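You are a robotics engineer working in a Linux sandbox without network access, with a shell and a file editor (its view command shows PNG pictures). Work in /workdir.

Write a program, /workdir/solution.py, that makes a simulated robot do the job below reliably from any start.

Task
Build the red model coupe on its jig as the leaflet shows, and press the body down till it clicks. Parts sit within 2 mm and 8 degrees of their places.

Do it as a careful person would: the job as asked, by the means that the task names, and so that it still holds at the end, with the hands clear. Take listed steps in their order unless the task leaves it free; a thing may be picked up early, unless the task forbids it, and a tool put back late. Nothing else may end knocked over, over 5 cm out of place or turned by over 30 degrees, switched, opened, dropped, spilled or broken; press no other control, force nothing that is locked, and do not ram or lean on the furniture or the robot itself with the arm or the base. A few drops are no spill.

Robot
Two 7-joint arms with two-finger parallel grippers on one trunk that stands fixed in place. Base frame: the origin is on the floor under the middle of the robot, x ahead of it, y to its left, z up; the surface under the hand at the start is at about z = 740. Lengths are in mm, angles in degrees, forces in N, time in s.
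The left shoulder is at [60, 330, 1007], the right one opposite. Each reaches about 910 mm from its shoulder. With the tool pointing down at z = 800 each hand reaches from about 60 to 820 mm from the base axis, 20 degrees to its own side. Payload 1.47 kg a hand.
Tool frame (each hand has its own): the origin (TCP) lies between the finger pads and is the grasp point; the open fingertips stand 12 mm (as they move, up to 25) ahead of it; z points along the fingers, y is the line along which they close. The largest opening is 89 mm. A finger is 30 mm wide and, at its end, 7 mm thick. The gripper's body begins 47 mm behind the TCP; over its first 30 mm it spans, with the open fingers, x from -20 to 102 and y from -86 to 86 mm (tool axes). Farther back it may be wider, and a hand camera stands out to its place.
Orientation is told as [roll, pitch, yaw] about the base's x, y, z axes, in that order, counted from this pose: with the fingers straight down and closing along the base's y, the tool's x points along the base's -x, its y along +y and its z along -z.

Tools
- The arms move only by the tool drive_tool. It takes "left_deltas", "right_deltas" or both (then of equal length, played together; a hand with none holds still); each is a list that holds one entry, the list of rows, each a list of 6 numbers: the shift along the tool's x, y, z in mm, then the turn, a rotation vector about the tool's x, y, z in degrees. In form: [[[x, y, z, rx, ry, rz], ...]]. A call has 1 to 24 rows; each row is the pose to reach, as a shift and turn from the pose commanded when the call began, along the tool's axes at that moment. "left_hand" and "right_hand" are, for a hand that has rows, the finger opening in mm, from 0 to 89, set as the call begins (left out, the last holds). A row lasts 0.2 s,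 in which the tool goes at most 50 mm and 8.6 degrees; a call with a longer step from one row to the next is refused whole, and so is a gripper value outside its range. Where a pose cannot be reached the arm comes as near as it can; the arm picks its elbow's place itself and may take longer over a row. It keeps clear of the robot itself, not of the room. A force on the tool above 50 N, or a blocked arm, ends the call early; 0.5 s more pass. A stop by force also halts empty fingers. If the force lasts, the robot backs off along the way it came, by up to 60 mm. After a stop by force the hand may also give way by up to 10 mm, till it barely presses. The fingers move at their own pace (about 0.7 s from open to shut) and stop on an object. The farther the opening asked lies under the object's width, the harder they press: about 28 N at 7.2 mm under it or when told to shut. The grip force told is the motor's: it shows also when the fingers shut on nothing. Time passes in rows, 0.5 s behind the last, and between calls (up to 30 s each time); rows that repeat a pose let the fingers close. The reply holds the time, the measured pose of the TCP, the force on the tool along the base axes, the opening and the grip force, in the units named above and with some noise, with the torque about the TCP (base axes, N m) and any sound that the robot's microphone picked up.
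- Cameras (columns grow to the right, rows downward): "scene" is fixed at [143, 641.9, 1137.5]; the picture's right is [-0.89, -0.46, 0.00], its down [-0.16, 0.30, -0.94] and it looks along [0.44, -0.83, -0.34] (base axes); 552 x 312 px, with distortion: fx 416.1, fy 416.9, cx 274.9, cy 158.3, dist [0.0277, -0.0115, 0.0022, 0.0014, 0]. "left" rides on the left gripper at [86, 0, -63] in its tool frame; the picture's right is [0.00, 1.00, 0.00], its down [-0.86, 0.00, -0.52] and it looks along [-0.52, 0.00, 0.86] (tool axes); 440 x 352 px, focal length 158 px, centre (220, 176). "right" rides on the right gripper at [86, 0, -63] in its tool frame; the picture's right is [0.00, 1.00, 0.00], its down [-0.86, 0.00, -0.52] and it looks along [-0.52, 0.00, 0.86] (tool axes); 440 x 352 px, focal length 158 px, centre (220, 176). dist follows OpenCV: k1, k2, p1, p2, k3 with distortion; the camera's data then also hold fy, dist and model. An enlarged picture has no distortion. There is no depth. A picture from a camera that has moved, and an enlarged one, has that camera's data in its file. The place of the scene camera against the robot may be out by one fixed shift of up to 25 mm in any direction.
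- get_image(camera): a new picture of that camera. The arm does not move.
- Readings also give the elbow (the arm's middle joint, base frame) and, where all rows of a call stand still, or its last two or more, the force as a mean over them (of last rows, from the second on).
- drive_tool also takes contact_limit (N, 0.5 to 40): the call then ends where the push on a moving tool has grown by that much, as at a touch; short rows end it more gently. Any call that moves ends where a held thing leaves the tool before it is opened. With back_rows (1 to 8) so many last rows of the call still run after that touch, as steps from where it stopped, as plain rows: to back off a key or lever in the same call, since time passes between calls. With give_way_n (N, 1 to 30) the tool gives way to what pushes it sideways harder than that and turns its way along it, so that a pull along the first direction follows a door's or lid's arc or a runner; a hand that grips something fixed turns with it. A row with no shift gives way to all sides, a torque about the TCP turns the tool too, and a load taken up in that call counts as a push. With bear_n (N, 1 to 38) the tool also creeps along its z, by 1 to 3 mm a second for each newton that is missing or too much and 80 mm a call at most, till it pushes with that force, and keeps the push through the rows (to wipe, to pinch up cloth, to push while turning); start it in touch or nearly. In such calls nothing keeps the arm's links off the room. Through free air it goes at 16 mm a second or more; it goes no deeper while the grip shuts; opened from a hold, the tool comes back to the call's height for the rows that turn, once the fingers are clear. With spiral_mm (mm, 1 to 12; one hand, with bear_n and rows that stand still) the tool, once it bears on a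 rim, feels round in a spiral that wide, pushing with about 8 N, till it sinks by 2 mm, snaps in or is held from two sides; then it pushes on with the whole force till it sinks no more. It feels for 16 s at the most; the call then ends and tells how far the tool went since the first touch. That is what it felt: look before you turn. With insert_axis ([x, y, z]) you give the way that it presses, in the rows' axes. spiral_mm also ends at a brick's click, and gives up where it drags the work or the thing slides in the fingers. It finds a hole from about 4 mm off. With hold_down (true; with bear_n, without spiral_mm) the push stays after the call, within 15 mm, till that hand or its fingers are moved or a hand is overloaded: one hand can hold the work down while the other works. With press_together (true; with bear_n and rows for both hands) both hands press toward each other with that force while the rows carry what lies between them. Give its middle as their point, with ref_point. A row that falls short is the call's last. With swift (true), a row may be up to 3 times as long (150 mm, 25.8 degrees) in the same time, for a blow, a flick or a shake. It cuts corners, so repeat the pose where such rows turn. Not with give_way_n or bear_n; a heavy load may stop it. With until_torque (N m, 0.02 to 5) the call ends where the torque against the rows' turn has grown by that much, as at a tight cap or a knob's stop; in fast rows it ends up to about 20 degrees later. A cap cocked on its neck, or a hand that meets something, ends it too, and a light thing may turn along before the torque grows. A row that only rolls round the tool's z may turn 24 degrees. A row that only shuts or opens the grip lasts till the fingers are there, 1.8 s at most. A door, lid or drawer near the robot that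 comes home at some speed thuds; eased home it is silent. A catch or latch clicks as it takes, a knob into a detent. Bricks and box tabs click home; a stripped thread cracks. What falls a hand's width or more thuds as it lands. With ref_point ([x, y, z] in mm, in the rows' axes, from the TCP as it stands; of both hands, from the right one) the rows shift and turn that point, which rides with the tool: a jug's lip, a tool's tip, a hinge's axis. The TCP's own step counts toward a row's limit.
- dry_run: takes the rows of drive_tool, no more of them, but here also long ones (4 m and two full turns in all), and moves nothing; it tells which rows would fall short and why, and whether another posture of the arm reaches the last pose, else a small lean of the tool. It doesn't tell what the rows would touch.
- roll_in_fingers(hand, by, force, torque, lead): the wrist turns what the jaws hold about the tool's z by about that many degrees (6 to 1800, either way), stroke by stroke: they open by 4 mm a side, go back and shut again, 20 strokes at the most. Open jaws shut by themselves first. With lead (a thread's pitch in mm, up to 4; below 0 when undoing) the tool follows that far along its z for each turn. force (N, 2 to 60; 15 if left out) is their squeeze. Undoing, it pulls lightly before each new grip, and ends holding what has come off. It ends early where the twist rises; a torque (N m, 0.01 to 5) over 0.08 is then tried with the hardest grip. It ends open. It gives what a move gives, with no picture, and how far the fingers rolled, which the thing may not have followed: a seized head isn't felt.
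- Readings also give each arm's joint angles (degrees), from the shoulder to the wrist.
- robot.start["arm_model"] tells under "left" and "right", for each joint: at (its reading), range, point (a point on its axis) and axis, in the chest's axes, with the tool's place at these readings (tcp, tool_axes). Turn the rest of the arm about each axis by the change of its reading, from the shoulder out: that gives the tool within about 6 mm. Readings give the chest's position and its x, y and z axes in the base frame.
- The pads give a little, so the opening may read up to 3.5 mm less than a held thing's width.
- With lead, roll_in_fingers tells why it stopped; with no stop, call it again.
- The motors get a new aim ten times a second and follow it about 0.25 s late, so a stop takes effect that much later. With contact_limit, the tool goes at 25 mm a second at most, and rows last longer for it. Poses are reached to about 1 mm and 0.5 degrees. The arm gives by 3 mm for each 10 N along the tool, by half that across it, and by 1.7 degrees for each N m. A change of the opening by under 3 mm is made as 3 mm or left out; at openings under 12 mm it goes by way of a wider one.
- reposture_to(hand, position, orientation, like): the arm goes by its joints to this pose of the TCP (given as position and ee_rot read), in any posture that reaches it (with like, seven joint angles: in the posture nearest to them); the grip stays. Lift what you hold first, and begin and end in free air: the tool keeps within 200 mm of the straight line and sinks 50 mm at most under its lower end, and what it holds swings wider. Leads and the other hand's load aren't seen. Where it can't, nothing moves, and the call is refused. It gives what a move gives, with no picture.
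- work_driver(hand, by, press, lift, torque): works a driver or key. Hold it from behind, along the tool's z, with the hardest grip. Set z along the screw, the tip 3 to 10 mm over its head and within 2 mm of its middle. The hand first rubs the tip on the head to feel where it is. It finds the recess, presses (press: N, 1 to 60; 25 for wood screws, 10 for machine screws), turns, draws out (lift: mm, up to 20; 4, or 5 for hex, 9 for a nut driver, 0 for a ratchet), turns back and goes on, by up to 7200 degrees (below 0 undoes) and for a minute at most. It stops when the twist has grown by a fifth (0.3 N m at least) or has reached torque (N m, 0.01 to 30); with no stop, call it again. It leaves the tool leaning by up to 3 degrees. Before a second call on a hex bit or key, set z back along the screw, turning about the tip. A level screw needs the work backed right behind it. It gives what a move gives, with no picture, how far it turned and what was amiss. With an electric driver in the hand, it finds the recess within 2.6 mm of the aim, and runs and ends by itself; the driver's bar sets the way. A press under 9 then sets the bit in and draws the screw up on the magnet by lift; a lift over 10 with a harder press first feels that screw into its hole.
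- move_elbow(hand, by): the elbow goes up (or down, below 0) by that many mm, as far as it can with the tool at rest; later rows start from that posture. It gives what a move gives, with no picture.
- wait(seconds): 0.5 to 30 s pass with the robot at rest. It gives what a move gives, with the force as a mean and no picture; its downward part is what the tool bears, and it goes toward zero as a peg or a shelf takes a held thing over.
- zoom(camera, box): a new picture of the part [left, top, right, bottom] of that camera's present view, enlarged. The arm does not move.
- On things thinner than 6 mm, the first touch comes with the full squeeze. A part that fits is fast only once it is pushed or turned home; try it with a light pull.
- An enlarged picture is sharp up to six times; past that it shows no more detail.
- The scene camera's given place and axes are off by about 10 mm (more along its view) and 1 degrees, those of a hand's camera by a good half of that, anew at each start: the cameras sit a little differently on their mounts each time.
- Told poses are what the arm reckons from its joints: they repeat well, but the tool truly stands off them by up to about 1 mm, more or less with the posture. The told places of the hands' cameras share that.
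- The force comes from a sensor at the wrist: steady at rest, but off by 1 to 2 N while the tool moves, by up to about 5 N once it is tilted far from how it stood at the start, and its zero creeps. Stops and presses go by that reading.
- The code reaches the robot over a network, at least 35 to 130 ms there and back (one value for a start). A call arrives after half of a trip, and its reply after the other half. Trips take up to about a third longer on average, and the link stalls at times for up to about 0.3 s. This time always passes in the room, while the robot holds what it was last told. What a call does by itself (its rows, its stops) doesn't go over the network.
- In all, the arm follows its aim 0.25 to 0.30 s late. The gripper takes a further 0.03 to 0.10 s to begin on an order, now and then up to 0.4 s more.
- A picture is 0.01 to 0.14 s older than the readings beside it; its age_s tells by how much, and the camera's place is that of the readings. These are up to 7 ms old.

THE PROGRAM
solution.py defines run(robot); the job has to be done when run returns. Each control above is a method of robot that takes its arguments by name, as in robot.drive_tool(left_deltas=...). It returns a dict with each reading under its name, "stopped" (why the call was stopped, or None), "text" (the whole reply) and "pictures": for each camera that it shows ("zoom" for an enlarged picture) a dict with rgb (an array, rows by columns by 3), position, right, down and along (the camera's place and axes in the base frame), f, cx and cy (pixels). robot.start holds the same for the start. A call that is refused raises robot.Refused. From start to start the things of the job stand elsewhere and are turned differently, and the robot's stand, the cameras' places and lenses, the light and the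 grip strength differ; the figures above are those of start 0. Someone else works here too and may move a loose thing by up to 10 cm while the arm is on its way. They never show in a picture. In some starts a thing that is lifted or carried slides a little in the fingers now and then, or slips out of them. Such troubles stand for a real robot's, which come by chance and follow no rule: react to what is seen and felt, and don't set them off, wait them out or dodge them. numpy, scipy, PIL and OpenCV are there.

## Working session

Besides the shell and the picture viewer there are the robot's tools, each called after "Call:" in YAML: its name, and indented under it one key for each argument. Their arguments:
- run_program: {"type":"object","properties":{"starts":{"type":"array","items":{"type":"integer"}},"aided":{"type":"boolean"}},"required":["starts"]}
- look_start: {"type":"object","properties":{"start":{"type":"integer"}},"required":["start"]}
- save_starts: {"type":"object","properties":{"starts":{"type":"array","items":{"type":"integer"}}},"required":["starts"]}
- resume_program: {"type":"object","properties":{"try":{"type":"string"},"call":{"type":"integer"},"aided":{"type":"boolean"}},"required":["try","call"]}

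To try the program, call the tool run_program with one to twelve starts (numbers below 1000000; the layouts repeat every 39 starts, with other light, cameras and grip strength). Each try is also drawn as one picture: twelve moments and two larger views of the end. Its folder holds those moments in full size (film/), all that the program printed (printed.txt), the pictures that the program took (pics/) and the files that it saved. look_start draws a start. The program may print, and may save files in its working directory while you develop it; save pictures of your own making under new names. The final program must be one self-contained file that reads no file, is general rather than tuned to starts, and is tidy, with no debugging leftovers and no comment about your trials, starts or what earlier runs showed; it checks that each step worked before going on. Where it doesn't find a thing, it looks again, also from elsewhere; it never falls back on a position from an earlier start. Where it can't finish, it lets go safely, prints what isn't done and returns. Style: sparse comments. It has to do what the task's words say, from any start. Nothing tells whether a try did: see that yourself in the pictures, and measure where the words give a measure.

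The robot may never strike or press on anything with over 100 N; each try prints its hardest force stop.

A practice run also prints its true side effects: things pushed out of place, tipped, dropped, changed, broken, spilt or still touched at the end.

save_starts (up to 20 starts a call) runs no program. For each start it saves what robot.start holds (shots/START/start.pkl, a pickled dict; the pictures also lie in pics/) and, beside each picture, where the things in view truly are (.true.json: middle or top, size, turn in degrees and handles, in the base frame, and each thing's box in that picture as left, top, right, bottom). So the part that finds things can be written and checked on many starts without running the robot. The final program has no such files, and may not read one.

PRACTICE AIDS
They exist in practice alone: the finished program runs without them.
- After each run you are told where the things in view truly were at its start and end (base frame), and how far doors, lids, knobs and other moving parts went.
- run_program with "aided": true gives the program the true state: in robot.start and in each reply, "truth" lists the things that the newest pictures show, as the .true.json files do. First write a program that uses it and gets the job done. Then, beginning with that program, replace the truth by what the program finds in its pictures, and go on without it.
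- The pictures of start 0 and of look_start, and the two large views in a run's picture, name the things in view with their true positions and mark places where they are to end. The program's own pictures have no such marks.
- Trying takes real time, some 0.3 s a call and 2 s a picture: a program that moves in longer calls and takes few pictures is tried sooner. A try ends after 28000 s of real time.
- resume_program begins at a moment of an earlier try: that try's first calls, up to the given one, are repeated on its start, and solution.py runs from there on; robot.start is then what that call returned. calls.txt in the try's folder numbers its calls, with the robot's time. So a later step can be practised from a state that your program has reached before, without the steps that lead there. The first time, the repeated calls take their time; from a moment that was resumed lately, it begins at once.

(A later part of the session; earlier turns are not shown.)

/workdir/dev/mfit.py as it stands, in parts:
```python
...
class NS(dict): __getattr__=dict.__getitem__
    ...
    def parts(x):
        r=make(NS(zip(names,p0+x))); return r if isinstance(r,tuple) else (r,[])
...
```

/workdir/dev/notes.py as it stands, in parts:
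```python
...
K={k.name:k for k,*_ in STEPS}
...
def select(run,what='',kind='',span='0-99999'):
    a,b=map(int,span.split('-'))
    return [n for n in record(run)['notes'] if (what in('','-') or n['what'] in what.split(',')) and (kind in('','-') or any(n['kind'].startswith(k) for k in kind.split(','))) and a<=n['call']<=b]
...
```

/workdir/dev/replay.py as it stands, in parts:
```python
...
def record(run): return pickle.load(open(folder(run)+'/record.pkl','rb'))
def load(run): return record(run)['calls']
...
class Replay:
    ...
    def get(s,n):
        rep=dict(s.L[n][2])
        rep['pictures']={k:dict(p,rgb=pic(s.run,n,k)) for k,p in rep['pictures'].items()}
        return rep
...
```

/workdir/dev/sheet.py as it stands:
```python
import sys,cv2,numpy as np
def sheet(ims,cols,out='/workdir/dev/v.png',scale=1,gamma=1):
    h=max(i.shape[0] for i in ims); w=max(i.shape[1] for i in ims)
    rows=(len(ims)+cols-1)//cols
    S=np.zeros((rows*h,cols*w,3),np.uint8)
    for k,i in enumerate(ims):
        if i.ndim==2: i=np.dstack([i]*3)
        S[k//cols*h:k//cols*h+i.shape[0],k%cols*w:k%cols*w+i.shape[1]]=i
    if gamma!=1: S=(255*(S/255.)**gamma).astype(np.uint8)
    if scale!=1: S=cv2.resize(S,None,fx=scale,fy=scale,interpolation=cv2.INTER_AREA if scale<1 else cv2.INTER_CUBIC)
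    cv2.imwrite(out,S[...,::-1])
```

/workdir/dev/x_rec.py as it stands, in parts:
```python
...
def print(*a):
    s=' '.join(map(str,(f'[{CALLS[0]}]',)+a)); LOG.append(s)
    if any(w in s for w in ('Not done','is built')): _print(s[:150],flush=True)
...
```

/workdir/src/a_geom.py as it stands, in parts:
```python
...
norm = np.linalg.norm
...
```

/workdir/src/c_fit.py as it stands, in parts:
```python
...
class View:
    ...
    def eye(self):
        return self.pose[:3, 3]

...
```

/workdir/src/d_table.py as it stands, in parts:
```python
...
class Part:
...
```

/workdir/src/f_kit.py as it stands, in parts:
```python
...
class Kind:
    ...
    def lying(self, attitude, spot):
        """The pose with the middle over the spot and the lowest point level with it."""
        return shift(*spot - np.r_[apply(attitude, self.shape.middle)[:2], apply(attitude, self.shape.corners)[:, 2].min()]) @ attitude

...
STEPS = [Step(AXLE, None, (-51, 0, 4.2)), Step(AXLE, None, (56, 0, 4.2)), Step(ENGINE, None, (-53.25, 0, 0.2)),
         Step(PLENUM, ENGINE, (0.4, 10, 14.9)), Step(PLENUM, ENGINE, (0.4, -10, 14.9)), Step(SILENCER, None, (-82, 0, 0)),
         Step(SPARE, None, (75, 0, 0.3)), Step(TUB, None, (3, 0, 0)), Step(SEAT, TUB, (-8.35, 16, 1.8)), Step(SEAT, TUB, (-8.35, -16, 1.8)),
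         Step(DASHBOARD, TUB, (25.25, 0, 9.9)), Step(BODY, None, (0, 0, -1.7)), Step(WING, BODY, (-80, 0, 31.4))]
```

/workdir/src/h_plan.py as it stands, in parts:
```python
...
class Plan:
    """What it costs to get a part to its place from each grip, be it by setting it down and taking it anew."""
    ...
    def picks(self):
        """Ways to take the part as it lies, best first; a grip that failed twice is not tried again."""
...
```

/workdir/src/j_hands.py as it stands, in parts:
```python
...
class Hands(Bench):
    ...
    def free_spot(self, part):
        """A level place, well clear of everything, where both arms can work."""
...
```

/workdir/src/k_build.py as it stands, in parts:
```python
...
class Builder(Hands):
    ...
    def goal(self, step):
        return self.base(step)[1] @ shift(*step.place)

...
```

```bash
cd /workdir && dev/lg 031_start29 37 345 150 | grep -v "rummage\|straight"; echo; dev/lg 031_start26 104 185 190; cd dev; RAW=1 S=1.2 C=3 python3 notes.py 031_start29 examine plenum 97-104 && cp v.png v2.png && RAW=1 S=1.2 C=3 python3 notes.py 031_start29 examine plenum 330-335 && python3 -c "
import cv2,numpy as np
cv2.imwrite('v.png',np.vstack([cv2.imread('v2.png'),cv2.imread('v.png')]))"
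```

```text
[37] cal right [ 1.8 -1.4 1.6 -0.1 0.1 0.4] 0.13 0.48 0.66
[37] ===== wheel set
[85] survey body791,-95 tub785,-403 dash668,-299 spar574,-221 seat685,-211 seat582,-144 engi562,115 wing559,-372 whee608,200 whee568,-64 plen640,-47 s
[96] examine wheel set [ 224 224 47 -98 -102] 0.68 [568.8 -64.7 758.2] 23
[96] note obstacle plenum
[103] examine plenum [296 296 84 84 16] 0.71 [640.2 -48.3 753.8] 0
[103] Trying again: no way was found to take the plenum.
[103] ===== wheel set
[112] examine wheel set [ -86 -96 -98 -113 -116] 0.13 [575.3 -63.5 787.7] 93
[182] survey body792,-95 tub785,-403 dash668,-299 spar574,-221 seat685,-211 seat583,-144 engi562,115 wing559,-372 whee608,200 whee536,-111 plen639,-48
[192] examine wheel set [ 194 193 191 -115 -118] 0.63 [ 536.4 -111.8 752.7] 4
[192] note obstacle plenum
[202] examine plenum [368 368 115 43 37] 0.78 [640.2 -48.2 754.1] 0
[202] pick right cost 8.0 w14 lean 0 spare 0 False
[204] pre [0.2 0.2 0. ] 0.77
[207] grip 11.2 14.0 [0.4 0. 0.6] [-0.7 0.1 2.3]
[208] set down 4.9 [455. -4. 739.] 0.0
[210] hand [ 2.4 -3.9 -0.7] [15.1 4. -4.3] 0.31
[210] set down 5.4 [455. -4. 739.] 11.0
[212] hand [-1. -1.7 1.4] [-11.9 -2.5 -4.1] 0.35
[212] set down 5.0 [455. -4. 739.] 0.0
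[214] hand [-2.3 1.4 2.7] [ 5.5 -1.1 -6.9] 0.46
[218] ===== wheel set
[226] examine wheel set [ 199 199 193 -124 -135] 0.62 [ 536.4 -111.8 752.4] 11
[226] pick right cost 0.3 w77 lean 1 spare 0.0 True
[229] pre [-0.1 0.1 -0. ] 0.71
[232] grip 76.9 77.0 [ 0. -0.1 -0.3] [-0.4 0.3 0.3]
[236] sight [-0.3 -0.4 0.2] 202 0.55
[237] hand [ 0. -0.1 -0.2] [-0.4 0.5 -0.7] 0.64
[242] hand [ 0. -0. -0.] [-0.3 0.5 -0.3] 0.57
[242] miss 0.1 [-0.2 -0.4 0.4 0.4 0. 0.5] [ 0.2 2.7 -0.1]
[251] check wheel [ 0. -0.5 -0.3 -0.2 -0. -0.4] 0.63 base [ 0.4 0.1 -0.1]
[251] ===== wheel set
[260] examine wheel set [ 226 220 39 -100 -110] 0.68 [606. 200.1 758.2] 17
[260] pick right cost 1.0 w77 lean 26 spare 0.0 True
[266] pre [ 1. 0.4 -0. ] 0.63
[269] grip 76.9 77.0 [-0.5 0.1 -0.4] [ 0.1 0.3 -0.3]
[272] sight [0. 0.3 0.1] 176 0.56
[273] hand [-0.1 0.3 1.7] [-0.4 8.3 -0.6] 0.63
[278] hand [ 0. -0. -0.1] [-0.1 -0.9 -0.1] 0.67
[278] miss 0.0 [-0.4 -0.4 -0.3 -0.1 0. 0. ] [0.2 1.4 0.1]
[288] check wheel [-0. -0.2 -0.2 -0.2 -0. -0.4] 0.64 base [-0. -0.1 -0.1]
[288] ===== engine
[299] examine engine [ 327 327 243 243 -134] 0.67 [561.3 115.3 754.5] 17
[299] pick right cost 0.9 w38 lean 17 spare 0.0 True
[302] pre [ 0.3 -0.2 -0. ] 0.71
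[305] grip 36.9 37.6 [ 0.1 0.2 -0.3] [ 0.1 0.2 -0.1]
[308] sight [ 1. -0.2 0.3] 103 0.58
[309] hand [-0. 0.3 0.2] [0.2 0.2 0. ] 0.7
[314] hand [-0. 0. 0.1] [ 0.1 0. -0.1] 0.69
[314] miss 0.1 [-0.1 -0.1 -0.4 -0.2 -0. -0.2] [0.1 0.6 0. ]
[323] check engin [ 0.1 0.5 0.1 0.2 0.5 -0.2] 0.61 base [-0.4 0.1 -0. ]
[323] ===== plenum
[333] examine plenum [94 94 94 93 93] 0.56 [ 875. -104.8 744.5] 89
[333] rivals [-61. -61. -71. -91.]
[333] Trying again: no way was found to take the plenum.
[333] ===== plenum
[342] examine plenum [65 64 64 64 64] 0.5 [ 875. -104.6 744.7] 88
[342] rivals [-70. -72. -81. -97.]
[342] Trying again: no way was found to take the plenum.
[342] ===== plenum

[106] examine plenum [434 434 137 47 26] 0.79 [590.1 -35.8 754.3] 0
[106] pick right cost 13.1 w11 lean 60 spare 0.0 True
[110] pre [0.7 0.3 0. ] 0.78
[113] grip 11.2 11.1 [-0.1 -0.4 0.4] [-0.1 0.3 0.6]
[114] set down 7.1 [451. -4. 739.] 55.0
[116] straight right [ 30. 36. 0. 145. -11. -54. 3.] [ 40. 27. -9. 145. 2. -52. 4.] [ 0. -0.2 0.2 -0.2 -0.1 0. ] None
[118] hand [ 0. -0.1 0. ] [ 0.6 0.4 -0.9] 0.85
[119] said ['stopped in row 16 (right hand): touch'] [0.3 0.3 1. ]
[122] ===== wheel set
[130] examine wheel set [222 221 60 -88] 0.67 [598.9 65.4 762.2] 3
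[130] pick left cost 0.4 w77 lean 3 spare 0.0 True
[133] pre [-0.1 0.1 -0. ] 0.7
[136] grip 76.8 77.0 [0.1 0.4 0.7] [-0.1 0.5 0.4]
[139] sight [ 0. -0.2 -0.2] 191 0.55
[140] hand [-0. 0.1 -0.3] [-0.1 -1.2 -0.3] 0.65
[145] hand [-0. 0.1 0. ] [-0.1 -0.4 -0.1] 0.55
[145] miss 0.1 [ 0.2 0.4 -0.1 0.2 -0. 0.2] [-0.1 0.3 0.6]
[156] check wheel [ 0. 0.2 -0.2 0.1 -0. 0.1] 0.67 base [ 0.1 0.1 -0.2]
[156] ===== wheel set
[163] examine wheel set [ 213 209 23 -97 -106] 0.65 [543.4 193.9 757.6] 9
[163] pick right cost 0.6 w77 lean 13 spare 0.0 True
[166] straight right [ -22. -11. 0. 119. -173. -70. -56.] [-130. -58. 59. 125. -134. -93. 60.] [ 0.2 -0.2 0.2 0.3 -0. -0.1] None
[167] said ['right hand out of reach, approached as far as the arm can: row 19 (row 19: the arm is stretched; short by 33.0 mm and 2.0 degrees)'] [-0.3 0.3 0.5]
[167] travel fell short [-83.7 -7.8 -81.8 1.4 -1.5 7.1] [-123.3, -77.5, 99.3, 31.4, -101.2, -84.9, 131.0] 576.0 214.0 13.0
[169] straight right [ 44. -72. 0. 55. -104. -84. -31.] [ 40. 20. 5. 107. -3. 41. -28.] [ 0.6 -0.1 0.6 0.1 -0.1 0.2] None
[171] pre [ 0.7 0.1 -0. ] 0.72
[174] grip 76.8 77.0 [-0.2 -0.2 0. ] [-0.1 0.1 0.6]
[177] sight [-0.3 0.1 -0.2] 195 0.65
[178] hand [ 0. 0.3 -0.3] [0.5 0.9 0.8] 0.7
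[183] hand [-0. -0. 0.1] [-0. 0.2 0. ] 0.62
[183] miss 0.3 [ 0.1 0.1 0.1 -0.1 0. 0.3] [0.4 0.2 2.4]
3
3
```

View /workdir/dev/v.png

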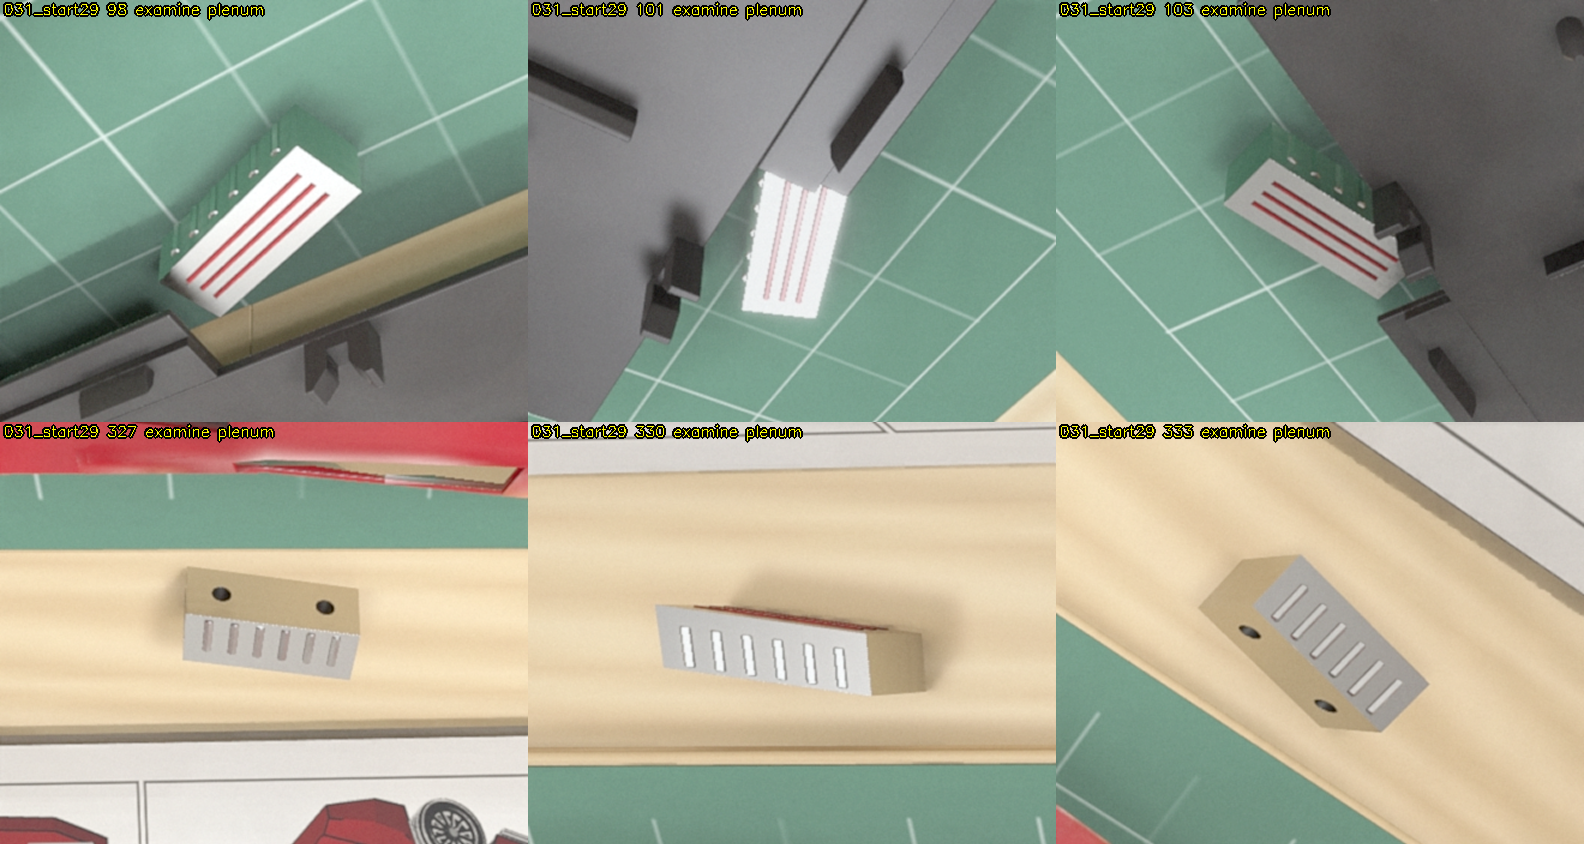

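```bash
cd /workdir/dev && cat >> notes.py <<'E'
def state(run,call,kind=''):
    import k_build
    n=min(select(run,'examine',kind),key=lambda n:abs(n['call']-call)); b=k_build.Builder(Replay(run)); t=b.table; t.jig,t.leaflet=n['jig'],n['leaflet']
    for k,p,s in n['others']:
        t.parts.append(Part(K[k],p)); t.parts[-1].step=None if s is None else STEPS[s]
    part=Part(K[n['kind']],n['pose']); t.parts.append(part); return b,part
E
cat > t37.py <<'E'
from notes import *
import time
for call in 333,103,202:
    b,part=state('031_start29',call,'plenum'); t=b.table; plan=Plan(t,b.arms,part,b.goal(STEPS[3]) if call>300 else part.kind.lying(np.eye(4),b.free_spot(part)))
    P=t.parts
    for o in [None]+[o for o in P if o is not part and not o.step and norm(o.middle-part.middle)<110]:
        t.parts=[p for p in P if p is not o]; t0=time.process_time(); print(call,o and o.kind.name); next(plan.picks(),None); print('  t',round(time.process_time()-t0))
E
python3 t37.py; python3 - <<'E'
from replay import *
L=load('031_start26')
for i in range(107,170):
    if L[i][0]!='zoom' and ('right_deltas' in L[i][1] or L[i][1].get('hand')=='right'): r=L[i][2]; print(i,np.round(r['right_position']),np.round(r['right_ee_rot']),np.round(r['right_joint angles']),np.round(r['right_elbow']))
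import glob
for f in sorted(glob.glob('/workdir/runs/0[23]*/record.pkl')):
    run=f.split('/')[3]; L=load(run)
    J=np.array([c[2][s+'_joint angles']+[c[2][s+'_elbow'][2]] for c in L for s in('left','right') if 'left_elbow' in c[2]])
    if abs(J[:,4]).max()>85 or abs(J[:,2]).max()>70 or J[:,7].min()<1060: print(run,J.min(0).round(),J.max(0).round())
E
grep -n "def plenum_shape" -A10 ../src/b_shapes.py; S=420 C=3 python3 crop.py 031_start29 examine plenum 330-345
```

```text
333 None
  t 1
333 body
  pick right cost 17.0 w30 lean 46 spare 0.0 True
  t 0
103 None
  t 2
103 wheel set
  t 2
202 None
  pick right cost 8.0 w14 lean 0 spare 0 False
  t 2
107 [550. -59. 835.] [  19.   55. -130.] [ 70.  40. -47. 142. -15. -51.  23.] [ 168. -139. 1208.]
108 [546. -60. 790.] [   0.   60. -152.] [ 65.  51. -39. 139.  -7. -62.  33.] [ 198. -115. 1160.]
111 [556. -55. 784.] [   0.   60. -152.] [ 64.  52. -38. 137.  -6. -61.  34.] [ 202. -113. 1153.]
112 [568. -49. 776.] [   0.   60. -152.] [ 63.  54. -37. 133.  -6. -60.  34.] [ 209. -112. 1144.]
113 [568. -49. 776.] [   0.   60. -152.] [ 63.  54. -37. 133.  -6. -60.  34.] [ 209. -112. 1144.]
114 [563. -46. 791.] [   0.   60. -153.] [ 65.  51. -39. 135.  -7. -59.  34.] [ 199. -114. 1158.]
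115 [544. -57. 858.] [   0.   60. -152.] [ 70.  36. -45. 145. -11. -54.  30.] [ 163. -152. 1222.]
116 [544. -57. 858.] [   0.   60. -153.] [ 40.  27.  -9. 145.   2. -52.   4.] [ 204. -221. 1243.]
117 [446. -28. 782.] [  -0.   55. -100.] [ 13.  42.  -4. 129. -76. -55.  11.] [ 291. -280. 1189.]
119 [446. -28. 770.] [  -0.   55. -100.] [ 13.  44.  -3. 129. -75. -55.   9.] [ 297. -279. 1179.]
120 [446. -28. 770.] [  -0.   55. -100.] [ 13.  44.  -3. 129. -75. -55.   9.] [ 297. -279. 1179.]
121 [446. -28. 770.] [  -0.   55. -100.] [ 13.  44.  -3. 129. -75. -55.   9.] [ 297. -279. 1179.]
122 [443. -46. 782.] [  -0.   55. -100.] [ 11.  42.  -5. 131. -78. -56.  10.] [ 291. -288. 1190.]
123 [ 330. -443.  978.] [  -0.    0. -146.] [ -65.   -6.   38.  121. -176.  -65.  118.] [  93. -324. 1303.]
165 [ 319. -438. 1008.] [  -0.    0. -146.] [ -64.  -11.   36.  119. -173.  -70.  115.] [  83. -306. 1303.]
166 [ 319. -438. 1008.] [  -0.    0. -146.] [-130.  -58.   59.  125. -134.  -93.   60.] [ 244. -181. 1187.]
167 [503.  98. 860.] [   6.   10. -105.] [-123.  -78.   99.   31. -101.  -85.  131.] [ 261. -118. 1062.]
168 [486.  81. 890.] [   6.   10. -105.] [-111.  -72.   97.   55. -104.  -84.  119.] [ 210.  -88. 1093.]
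169 [486.  81. 890.] [   6.   10. -105.] [ 40.  20.   5. 107.  -3.  41. -28.] [ 173. -231. 1264.]
020_start7 [ -26.  -53.  -49.   44.  -75.    9. -159. 1066.] [  83.   69.   70.  147.  109.  109.  122. 1304.]
021_start5 [ -41.  -48.  -51.   47.  -75.   19. -160. 1079.] [  63.   66.   44.  149.  109.  100.  146. 1303.]
022_start11 [ -20.  -56.  -50.   43.  -90.   -6. -161. 1075.] [  84.   67.   34.  150.   76.  110.  146. 1303.]
022_start6 [ -20.  -51.  -53.   43.  -88.    9. -166. 1103.] [  71.   62.   40.  152.   50.  110.  141. 1304.]
023_start1 [ -74.  -60.  -52.   41.  -76.   13. -156. 1101.] [  84.   64.  126.  148.   54.  111.  141. 1303.]
023_start10 [ -81.  -52.  -51.   44.  -34.   37. -159. 1137.] [  88.   54.   90.  148.   24.  110.  144. 1305.]
023_start12 [ -17.  -50.  -50.   45.  -99.    9. -152. 1077.] [  82.   67.   38.  147.   74.  109.  144. 1304.]
024_start14 [ -16.  -49.  -61.   44.  -50.   15. -159. 1058.] [  85.   74.   48.  147.   86.  109.  175. 1304.]
025_start39 [ -32.  -52.  -67.   44.  -67.   17. -162. 1119.] [  91.   58.   40.  148.   89.  110.  143. 1305.]
025_start42 [ -85.  -46.  -48.   44.  -46.   23. -152. 1059.] [  82.   71.   81.  148.   51.  110.  143. 1305.]
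025_start45 [ -20.  -51.  -42.   44.  -86.    9. -155. 1098.] [  63.   63.   41.  152.   71.  109.  141. 1304.]
029_start134 [ -23.  -52.  -52.   44. -100.   -1. -152. 1065.] [  86.   69.   70.  148.   94.  110.  152. 1304.]
029_start173 [ -23.  -52. -116.   43. -100.   -6. -156. 1066.] [ 144.   68.   70.  151.   93.  111.  140. 1300.]
029_start41 [ -40.  -54.  -48.   44.  -62.   12. -153. 1062.] [  86.   71.   60.  150.   97.  109.  149. 1304.]
030_start20 [ -53.  -48.  -59.   43.  -88.   15. -157. 1096.] [  98.   63.   51.  149.   70.  113.  142. 1304.]
030_start22 [ -31.  -49.  -47.   44.  -76.   14. -154. 1050.] [  82.   73.   53.  147.   93.  110.  140. 1304.]
030_start23 [ -26.  -50.  -43.   44.  -86.    1. -156. 1029.] [  63.   78.   56.  147.   81.  109.  153. 1303.]
030_start25 [ -55.  -51.  -48.   44.  -78.   -9. -153. 1051.] [  66.   72.   88.  147.   85.  113.  145. 1303.]
031_start26 [-130.  -78.  -47.   31. -176.  -93. -162. 1062.] [  78.   70.   99.  148.   69.  109.  146. 1303.]
031_start28 [ -54.  -52.  -41.   42.  -52.   16. -164. 1107.] [  74.   60.  108.  153.   88.  111.  142. 1305.]
031_start29 [-106.  -54.  -45.   43.  -43.   22. -154. 1097.] [  72.   62.   88.  149.   33.  110.  176. 1302.]
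61:def plenum_shape():
62-    ribs = [(box(-12.05, 12.05, y - 0.44, y + 0.44, 8, 9.1), "red") for y in (-2.4, 0, 2.4)]
63-    return Shape([(box(-15.05, 15.05, -5.55, 5.55, 0, 9), "steel")] + ribs, step=0.8)
64-
65-
66-def silencer_shape():
67-    pipes = [(lathe("x", (0, y, 4.85), [(-5, 1.5), (-7.45, 1.5)], 12), "steel") for y in (-17.5, -8.05, 8.05, 17.5)]
68-    straps = [([(-5.6, y * side, 12), (5.6, y * side, 12)], UP) for y in (12.7, 13.45) for side in SIDES]
69-    return Shape([(box(-5.6, 5.6, -21.05, 21.05, 0, 11.95), "bronze")] + pipes, straps, step=0.8)
70-
71-
6
```

View /workdir/dev/v.png

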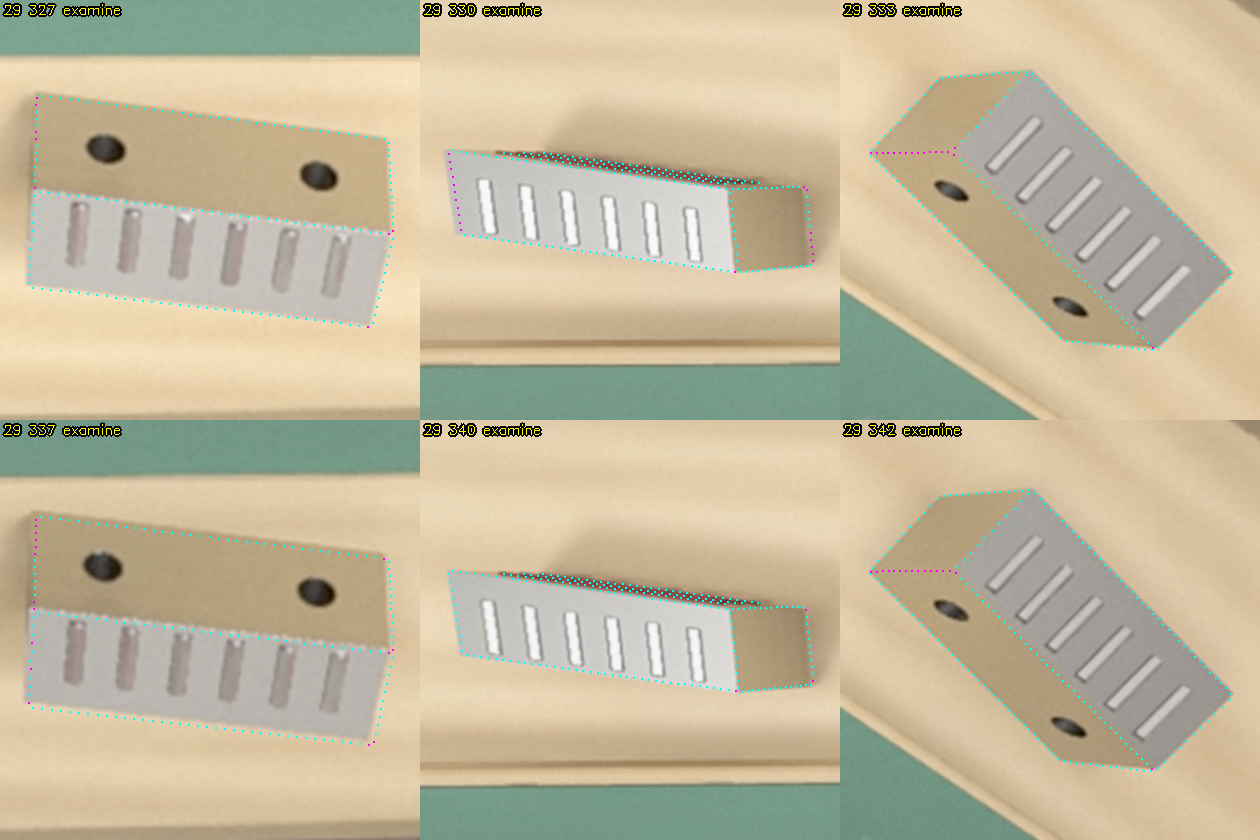

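```bash
cd /workdir && wc -l src/*.py && cat src/k_build.py
```

```text
   181 src/a_geom.py
   195 src/b_shapes.py
   271 src/c_fit.py
   209 src/d_arm.py
    95 src/d_table.py
   121 src/e_cal.py
   110 src/f_kit.py
   206 src/g_find.py
   138 src/h_plan.py
   153 src/i_bench.py
   182 src/j_hands.py
   267 src/k_build.py
  2128 total
from j_hands import *  #DEV

# ---------------------------------------------------------------- building

ROOF = (0, 0, 40.6)  # on the body, between its catches
HARDEST_PRESS = 42.0  # N
SPIRAL = np.array([apply(turn(z=450 * radius), [radius, 0, 0])[:2] for radius in 0.4 * np.sqrt(np.arange(1, 33))])


def leeway(kind):
    """How far over its place a part may stand once it is put there; the body rests on its catches."""
    return 2.8 if kind is BODY else 1.5


def in_place(kind, miss):
    return norm(miss[:2]) < 1.9 and abs(miss[2]) < leeway(kind) and norm(miss[3:]) < 6


class Builder(Hands):
    def __init__(self, robot):
        super().__init__(robot)
        self.refusal = robot.Refused
        self.clicked = False

    def steps_left(self):
        return [step for step in STEPS if not any(part.step == step for part in self.table.parts)]

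    def base(self, step):
        """The shape and the pose of what the step's part goes on."""
        return next(((part.shape, part.pose) for part in self.table.parts if part.step and part.kind is step.base), (PAN, self.table.jig))

    def goal(self, step):
        return self.base(step)[1] @ shift(*step.place)

    def candidates(self, kind):
        """What may be a part of this kind: where it was last seen, on the car, and anywhere on the table."""
        table, ruled_out = self.table, []
        last_seen = next((part.middle for part in table.loose(kind)), np.zeros(3))
        yield from table.loose(kind)[:1]
        for surveys in range(3):
            if surveys == (0 if table.near_car(last_seen) else 1):
                yield from self.rummage(kind, last_seen)
            views = self.survey([step.kind for step in self.steps_left()], ruled_out)
            for _ in range(3):
                for part in table.loose(kind):
                    ruled_out.append((kind, part.middle))
                    yield part
                table.parts += [Part(*found) for found in find_parts([kind], views, table.jig, ruled_out)]

    def locate(self, kind):
        for part in self.candidates(kind):
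            if self.examine(part):
                return part
            self.table.parts.remove(part)
        raise Stuck(f"no {kind.name} was found")

    def sight(self, arm, step):
        """Trues the arm's readings against what the part goes on, close by its place."""
        (shape, pose), goal = self.base(step), self.goal(step)
        near = shape.points[norm(shape.points - step.place, axis=1) < step.kind.shape.radius + 35]
        view = self.table.hiding(arm.look(apply(pose, near), 4), shape, pose)
        seen = best_fit(shape, [view], [shift(z=z) @ pose for z in (0, -1, 1)], lattice(3, 0.5), (1, 1, 0.6, 0.01, 0.01, 0.1))
        got, due = edge_tally(shape, [view], seen)
        print("sight", (apply(seen, step.place) - goal[:3, 3]).round(1), round(got), round(got / due, 2))  #DEV
        note("sight", [view], self.hold.part, seen=seen, base=step.base and step.base.name)  #DEV
        if got > max(0.3 * due, 20):
            error, ray = apply(seen, step.place) - goal[:3, 3], unit(goal[:3, 3] - view.eye)
            arm.offset = arm.offset - error + 0.6 * ray * error[2] / ray[2]  # one picture tells little of the height

    def headroom(self, part, goal):
        """How far over its goal the part is clear of what stands there."""
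        low, high = part.shape.corners.min(0), part.shape.corners.max(0)
        points = np.vstack([apply(inv(goal) @ pose, shape.cloud) for shape, pose in self.table.things(part)])
        beneath = ((points > low - 2) & (points < high + 2))[:, :2].all(1)
        return max(points[beneath, 2].max(initial=low[2]) - low[2], 5)

    def feel_for_hole(self, arm, tool):
        """Slides the part, bearing lightly on what stopped it, along a spiral; gives the shift at which it sinks."""
        level, unloaded = (arm.pose - tool)[2, 3], arm.force
        for pair in SPIRAL.reshape(-1, 2, 2):
            if not arm.drive([shift(*aside, level - 1.3) @ tool for aside in pair[[0, 1, 1]]]) or norm((arm.force - unloaded)[:2]) > TOUCH:
                print("   feel held", level.round(1), pair[1].round(1), (arm.force - unloaded).round(1))  #DEV
                break
            if (arm.pose - tool)[2, 3] < level - 0.7:
                print("   feel sank", level.round(1), pair[1].round(1), (arm.pose - tool)[:3, 3].round(1))  #DEV
                return (arm.pose - tool)[:2, 3]
        return None

    def lower(self, arm, tool, headroom):
        tool = shift(*0.25 * unit((arm.shoulder - tool[:3, 3])[:2])) @ tool  # a push bends the arm outward
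        for height in (8, 5, 2):
            if not arm.move(shift(z=headroom + height) @ tool, stride=4, contact_limit=TOUCH):
                return
            arm.arrive()
        for _ in range(3):
            arm.move(shift(z=-0.3) @ tool, stride=1, contact_limit=0.75 * TOUCH)
            height, kind = (arm.pose - tool)[2, 3], self.hold.part.kind
            caught = height > leeway(kind) and not self.hold.lost and not (kind is AXLE and height > 8)  # a tyre would tip the pan
            aside = self.feel_for_hole(arm, tool) if caught else None
            if aside is None:
                return
            tool = shift(*aside) @ tool

    def fit(self, plan, step):
        """Lowers the held part into its place and lets go; tells whether that worked from this grip."""
        hold = self.hold
        arm, part = hold.arm, hold.part
        headroom = self.headroom(part, plan.goal)
        offsets = iter((0, -1.2, 1.2, 0))  # toward the camera, the way in which its pictures tell least
        for _ in range(4):
            cost, tool = plan.fitting(arm, hold.held, hold.width)
            if cost > REGRIP_COST + 1 and cost >= plan.setting_down(arm, hold.held, hold.width, self.free_spot(part))[0]:
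                return False
            if not close(arm.pose, shift(z=headroom + 9) @ tool, 8, 10):
                try:
                    self.go(arm, shift(z=headroom + 9) @ tool)
                except OutOfReach:
                    continue
            hold.set(hold.held)
            self.sight(arm, step)
            self.look_in_hand()
            now, tool = plan.fitting(arm, hold.held, hold.width)
            if now > cost + 3 or not close(arm.pose, shift(z=headroom + 9) @ tool, 20, 20):
                continue
            self.lower(arm, shift(*next(offsets) * unit(tool[:2, 0])) @ tool, headroom)
            self.look_in_hand()
            miss = misplacement(part.kind, part.pose, plan.goal)
            print("miss", round(now, 1), miss.round(1), arm.force)  #DEV
            if norm(miss[:2]) < 2.8 and miss[2] < leeway(part.kind) and norm(miss[3:]) < 6:
                self.release()
                return True
            arm.move(shift(z=headroom + 9) @ tool, stride=4)
        return False

    def sits(self, part, step, views):
        """Whether the views show the part in its place."""
        shape, pose = self.base(step)
        seen = refine(shape, [self.table.hiding(view, shape, pose) for view in views], pose, (1.2, 0.8, 0.5), (0.3, 0.3, 0.3, 0.01, 0.01, 0.05))
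        goal = seen @ shift(*step.place)
        views = [self.table.hiding(view, part.shape, part.pose) for view in views]
        fit = best_fit(part.shape, views, [goal, part.pose], lattice(3, 0.5, (-1, 0, 1, 2, 4)), (2, 2, 2, 4, 4, 4))
        miss, support = misplacement(part.kind, fit, goal), edge_support(part.shape, views, fit)
        print("check", part.kind.name[:5], miss.round(1), support.round(2), "base", (seen - pose)[:3, 3].round(1))  #DEV
        was, part.pose = part.pose, fit; note("check", views, part); part.pose = was  #DEV
        if support < 0.6 * part.clarity or not in_place(part.kind, miss):
            return False
        part.pose = pose @ inv(seen) @ fit
        return True

    def check(self, part, step, arm=None):
        return any(self.sits(part, step, [self.look_at(eye, part, 16) for eye in self.tour(part, count, arm)]) for count in (2, 3))

    def askew(self, part, step):
        """Whether the part would carry what goes on it too far from its place."""
        places = [other.place for other in STEPS if other.base is part.kind]
        return not self.clicked and any(norm((apply(part.pose, place) - apply(self.goal(step), place))[:2]) > 1.6 for place in places)

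    def review(self):
        """Looks over the fitted parts that still show; one that was knocked out of place counts as loose again."""
        fitted = sorted((part for part in self.table.parts if part.step), key=lambda part: STEPS.index(part.step))
        for part in [part for part in fitted if part.kind is BODY] or fitted:
            if part.step and not self.check(part, part.step):
                was = part.pose, part.clarity
                found = self.examine(part)
                if in_place(part.kind, misplacement(part.kind, part.pose, self.goal(part.step))) or not found and part.clarity > 0.45:
                    part.pose, part.clarity = was
                    continue
                print(f"The {part.kind.name} is out of its place.")
                for other in [part] + [other for other in fitted if other.step and other.step.base is part.kind]:
                    other.step = None
                self.table.parts.sort(key=lambda other: other is part)

    def press(self, body):
        """Presses on the roof with shut fingers, harder and harder, till the body clicks."""
        for along in (0, 8, -10):
            if any("snap" in arm.heard or "click" in arm.heard for arm in self.arms):
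                break
            roof = apply(body.pose @ shift(along), ROOF)
            options = [(arm, arm.eased(tool_pose(roof + UP * tip_reach(0), heading(body.pose[:3, 1]) + way), roof)) for arm in self.arms for way in (0, 180)]
            arm, tool = min(options, key=lambda option: option[0].strain(option[1]) + lean_of(option[1]) + norm(option[0].pose - option[1]) / 500)
            self.go(arm, shift(z=25) @ tool, 0)
            arm.move(shift(z=3) @ tool, stride=5, contact_limit=TOUCH)
            unloaded = arm.force
            for _ in range(30):
                push = arm.force - unloaded
                if "snap" in arm.heard or "click" in arm.heard or push[2] > HARDEST_PRESS or not arm.drive([shift(*0.3 * push[:2], -1.5) @ arm.aim] * 2):
                    break
            print("press", arm.side, push.round(1), arm.heard, (arm.pose - tool)[:3, 3].round(1))  #DEV
            arm.move(tool, shift(z=15) @ tool, stride=4)
        self.clicked = any("snap" in arm.heard or "click" in arm.heard for arm in self.arms)

    def obstacle(self, plan):
        """A loose part that lies where the plan's part or the fingers have to go."""
        cloud = apply(plan.goal, plan.part.shape.cloud)
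        gaps = {part: part.shape.distance(apply(inv(part.pose), cloud)).min() for part in self.table.parts if not part.step and part is not plan.part}
        limit = 1.5 if plan.direct.min() < 8 else 30
        return min((part for part in gaps if gaps[part] < limit and part.middle[2] < self.table.jig[2, 3] + 8), key=gaps.get, default=None)

    def put_aside(self, part, wary):
        if not self.examine(part):
            self.table.parts.remove(part)
            return
        plan = Plan(self.table, self.arms, part, part.kind.lying(np.eye(4), self.free_spot(part)))
        self.pick(plan, wary)
        self.set_down(plan)

    def carry_out(self, step, wary):
        print("=====", step.kind.name)  #DEV
        part = self.locate(step.kind)
        miss = misplacement(part.kind, part.pose, self.goal(step))
        arm = None
        there = norm(miss[:3]) < 3.5 and self.check(part, step) or in_place(part.kind, miss)
        if not there or wary and self.askew(part, step):
            for other in self.arms:
                other.heard = ""
            plan = Plan(self.table, self.arms, part, self.goal(step))
            if obstacle := self.obstacle(plan):
                print("note obstacle", obstacle.kind.name)  #DEV
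                return self.put_aside(obstacle, wary)
            square = self.pick(plan, wary)
            arm = self.hold.arm
            if not (square and self.fit(plan, step)):
                self.set_down(plan)
                return
            if not self.check(part, step, arm):
                self.review()
                raise Setback(f"the {part.kind.name} does not sit in its place")
            if wary and self.askew(part, step):
                raise Setback(f"the {part.kind.name} sits askew")
        if part.kind is BODY:
            self.press(part)
            if not self.clicked:
                raise Stuck("the body does not click")
            self.check(part, step, arm)
        part.step = step
        if [left.kind for left in self.steps_left()[:1]] == [BODY]:
            self.review()

    def build(self):
        self.set_up()
        tries = dict.fromkeys(STEPS, 0)
        while self.steps_left():
            step = self.steps_left()[0]
            tries[step] += 1
            if tries[step] > 14:
                raise Stuck(f"the {step.kind.name} could not be fitted")
            try:
                self.carry_out(step, tries[step] % 3 != 0)
            except (Setback, self.refusal) as setback:
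                print(f"Trying again: {setback}.")
                self.let_go()

    def clear_hands(self):
        self.let_go()
        for arm in sorted(self.arms, key=lambda arm: -arm.sign * arm.pose[1, 3]):
            with suppress(Setback):
                self.park(arm, 400, 300, 1130)


def run(robot):
    builder = Builder(robot)
    try:
        builder.build()
        print("The coupe is built and its body has clicked home.")
    except (Stuck, Setback, robot.Refused) as trouble:
        print(f"Not done: {trouble}. Still to be fitted: {', '.join(step.kind.name for step in builder.steps_left())}.")
    builder.clear_hands()
```

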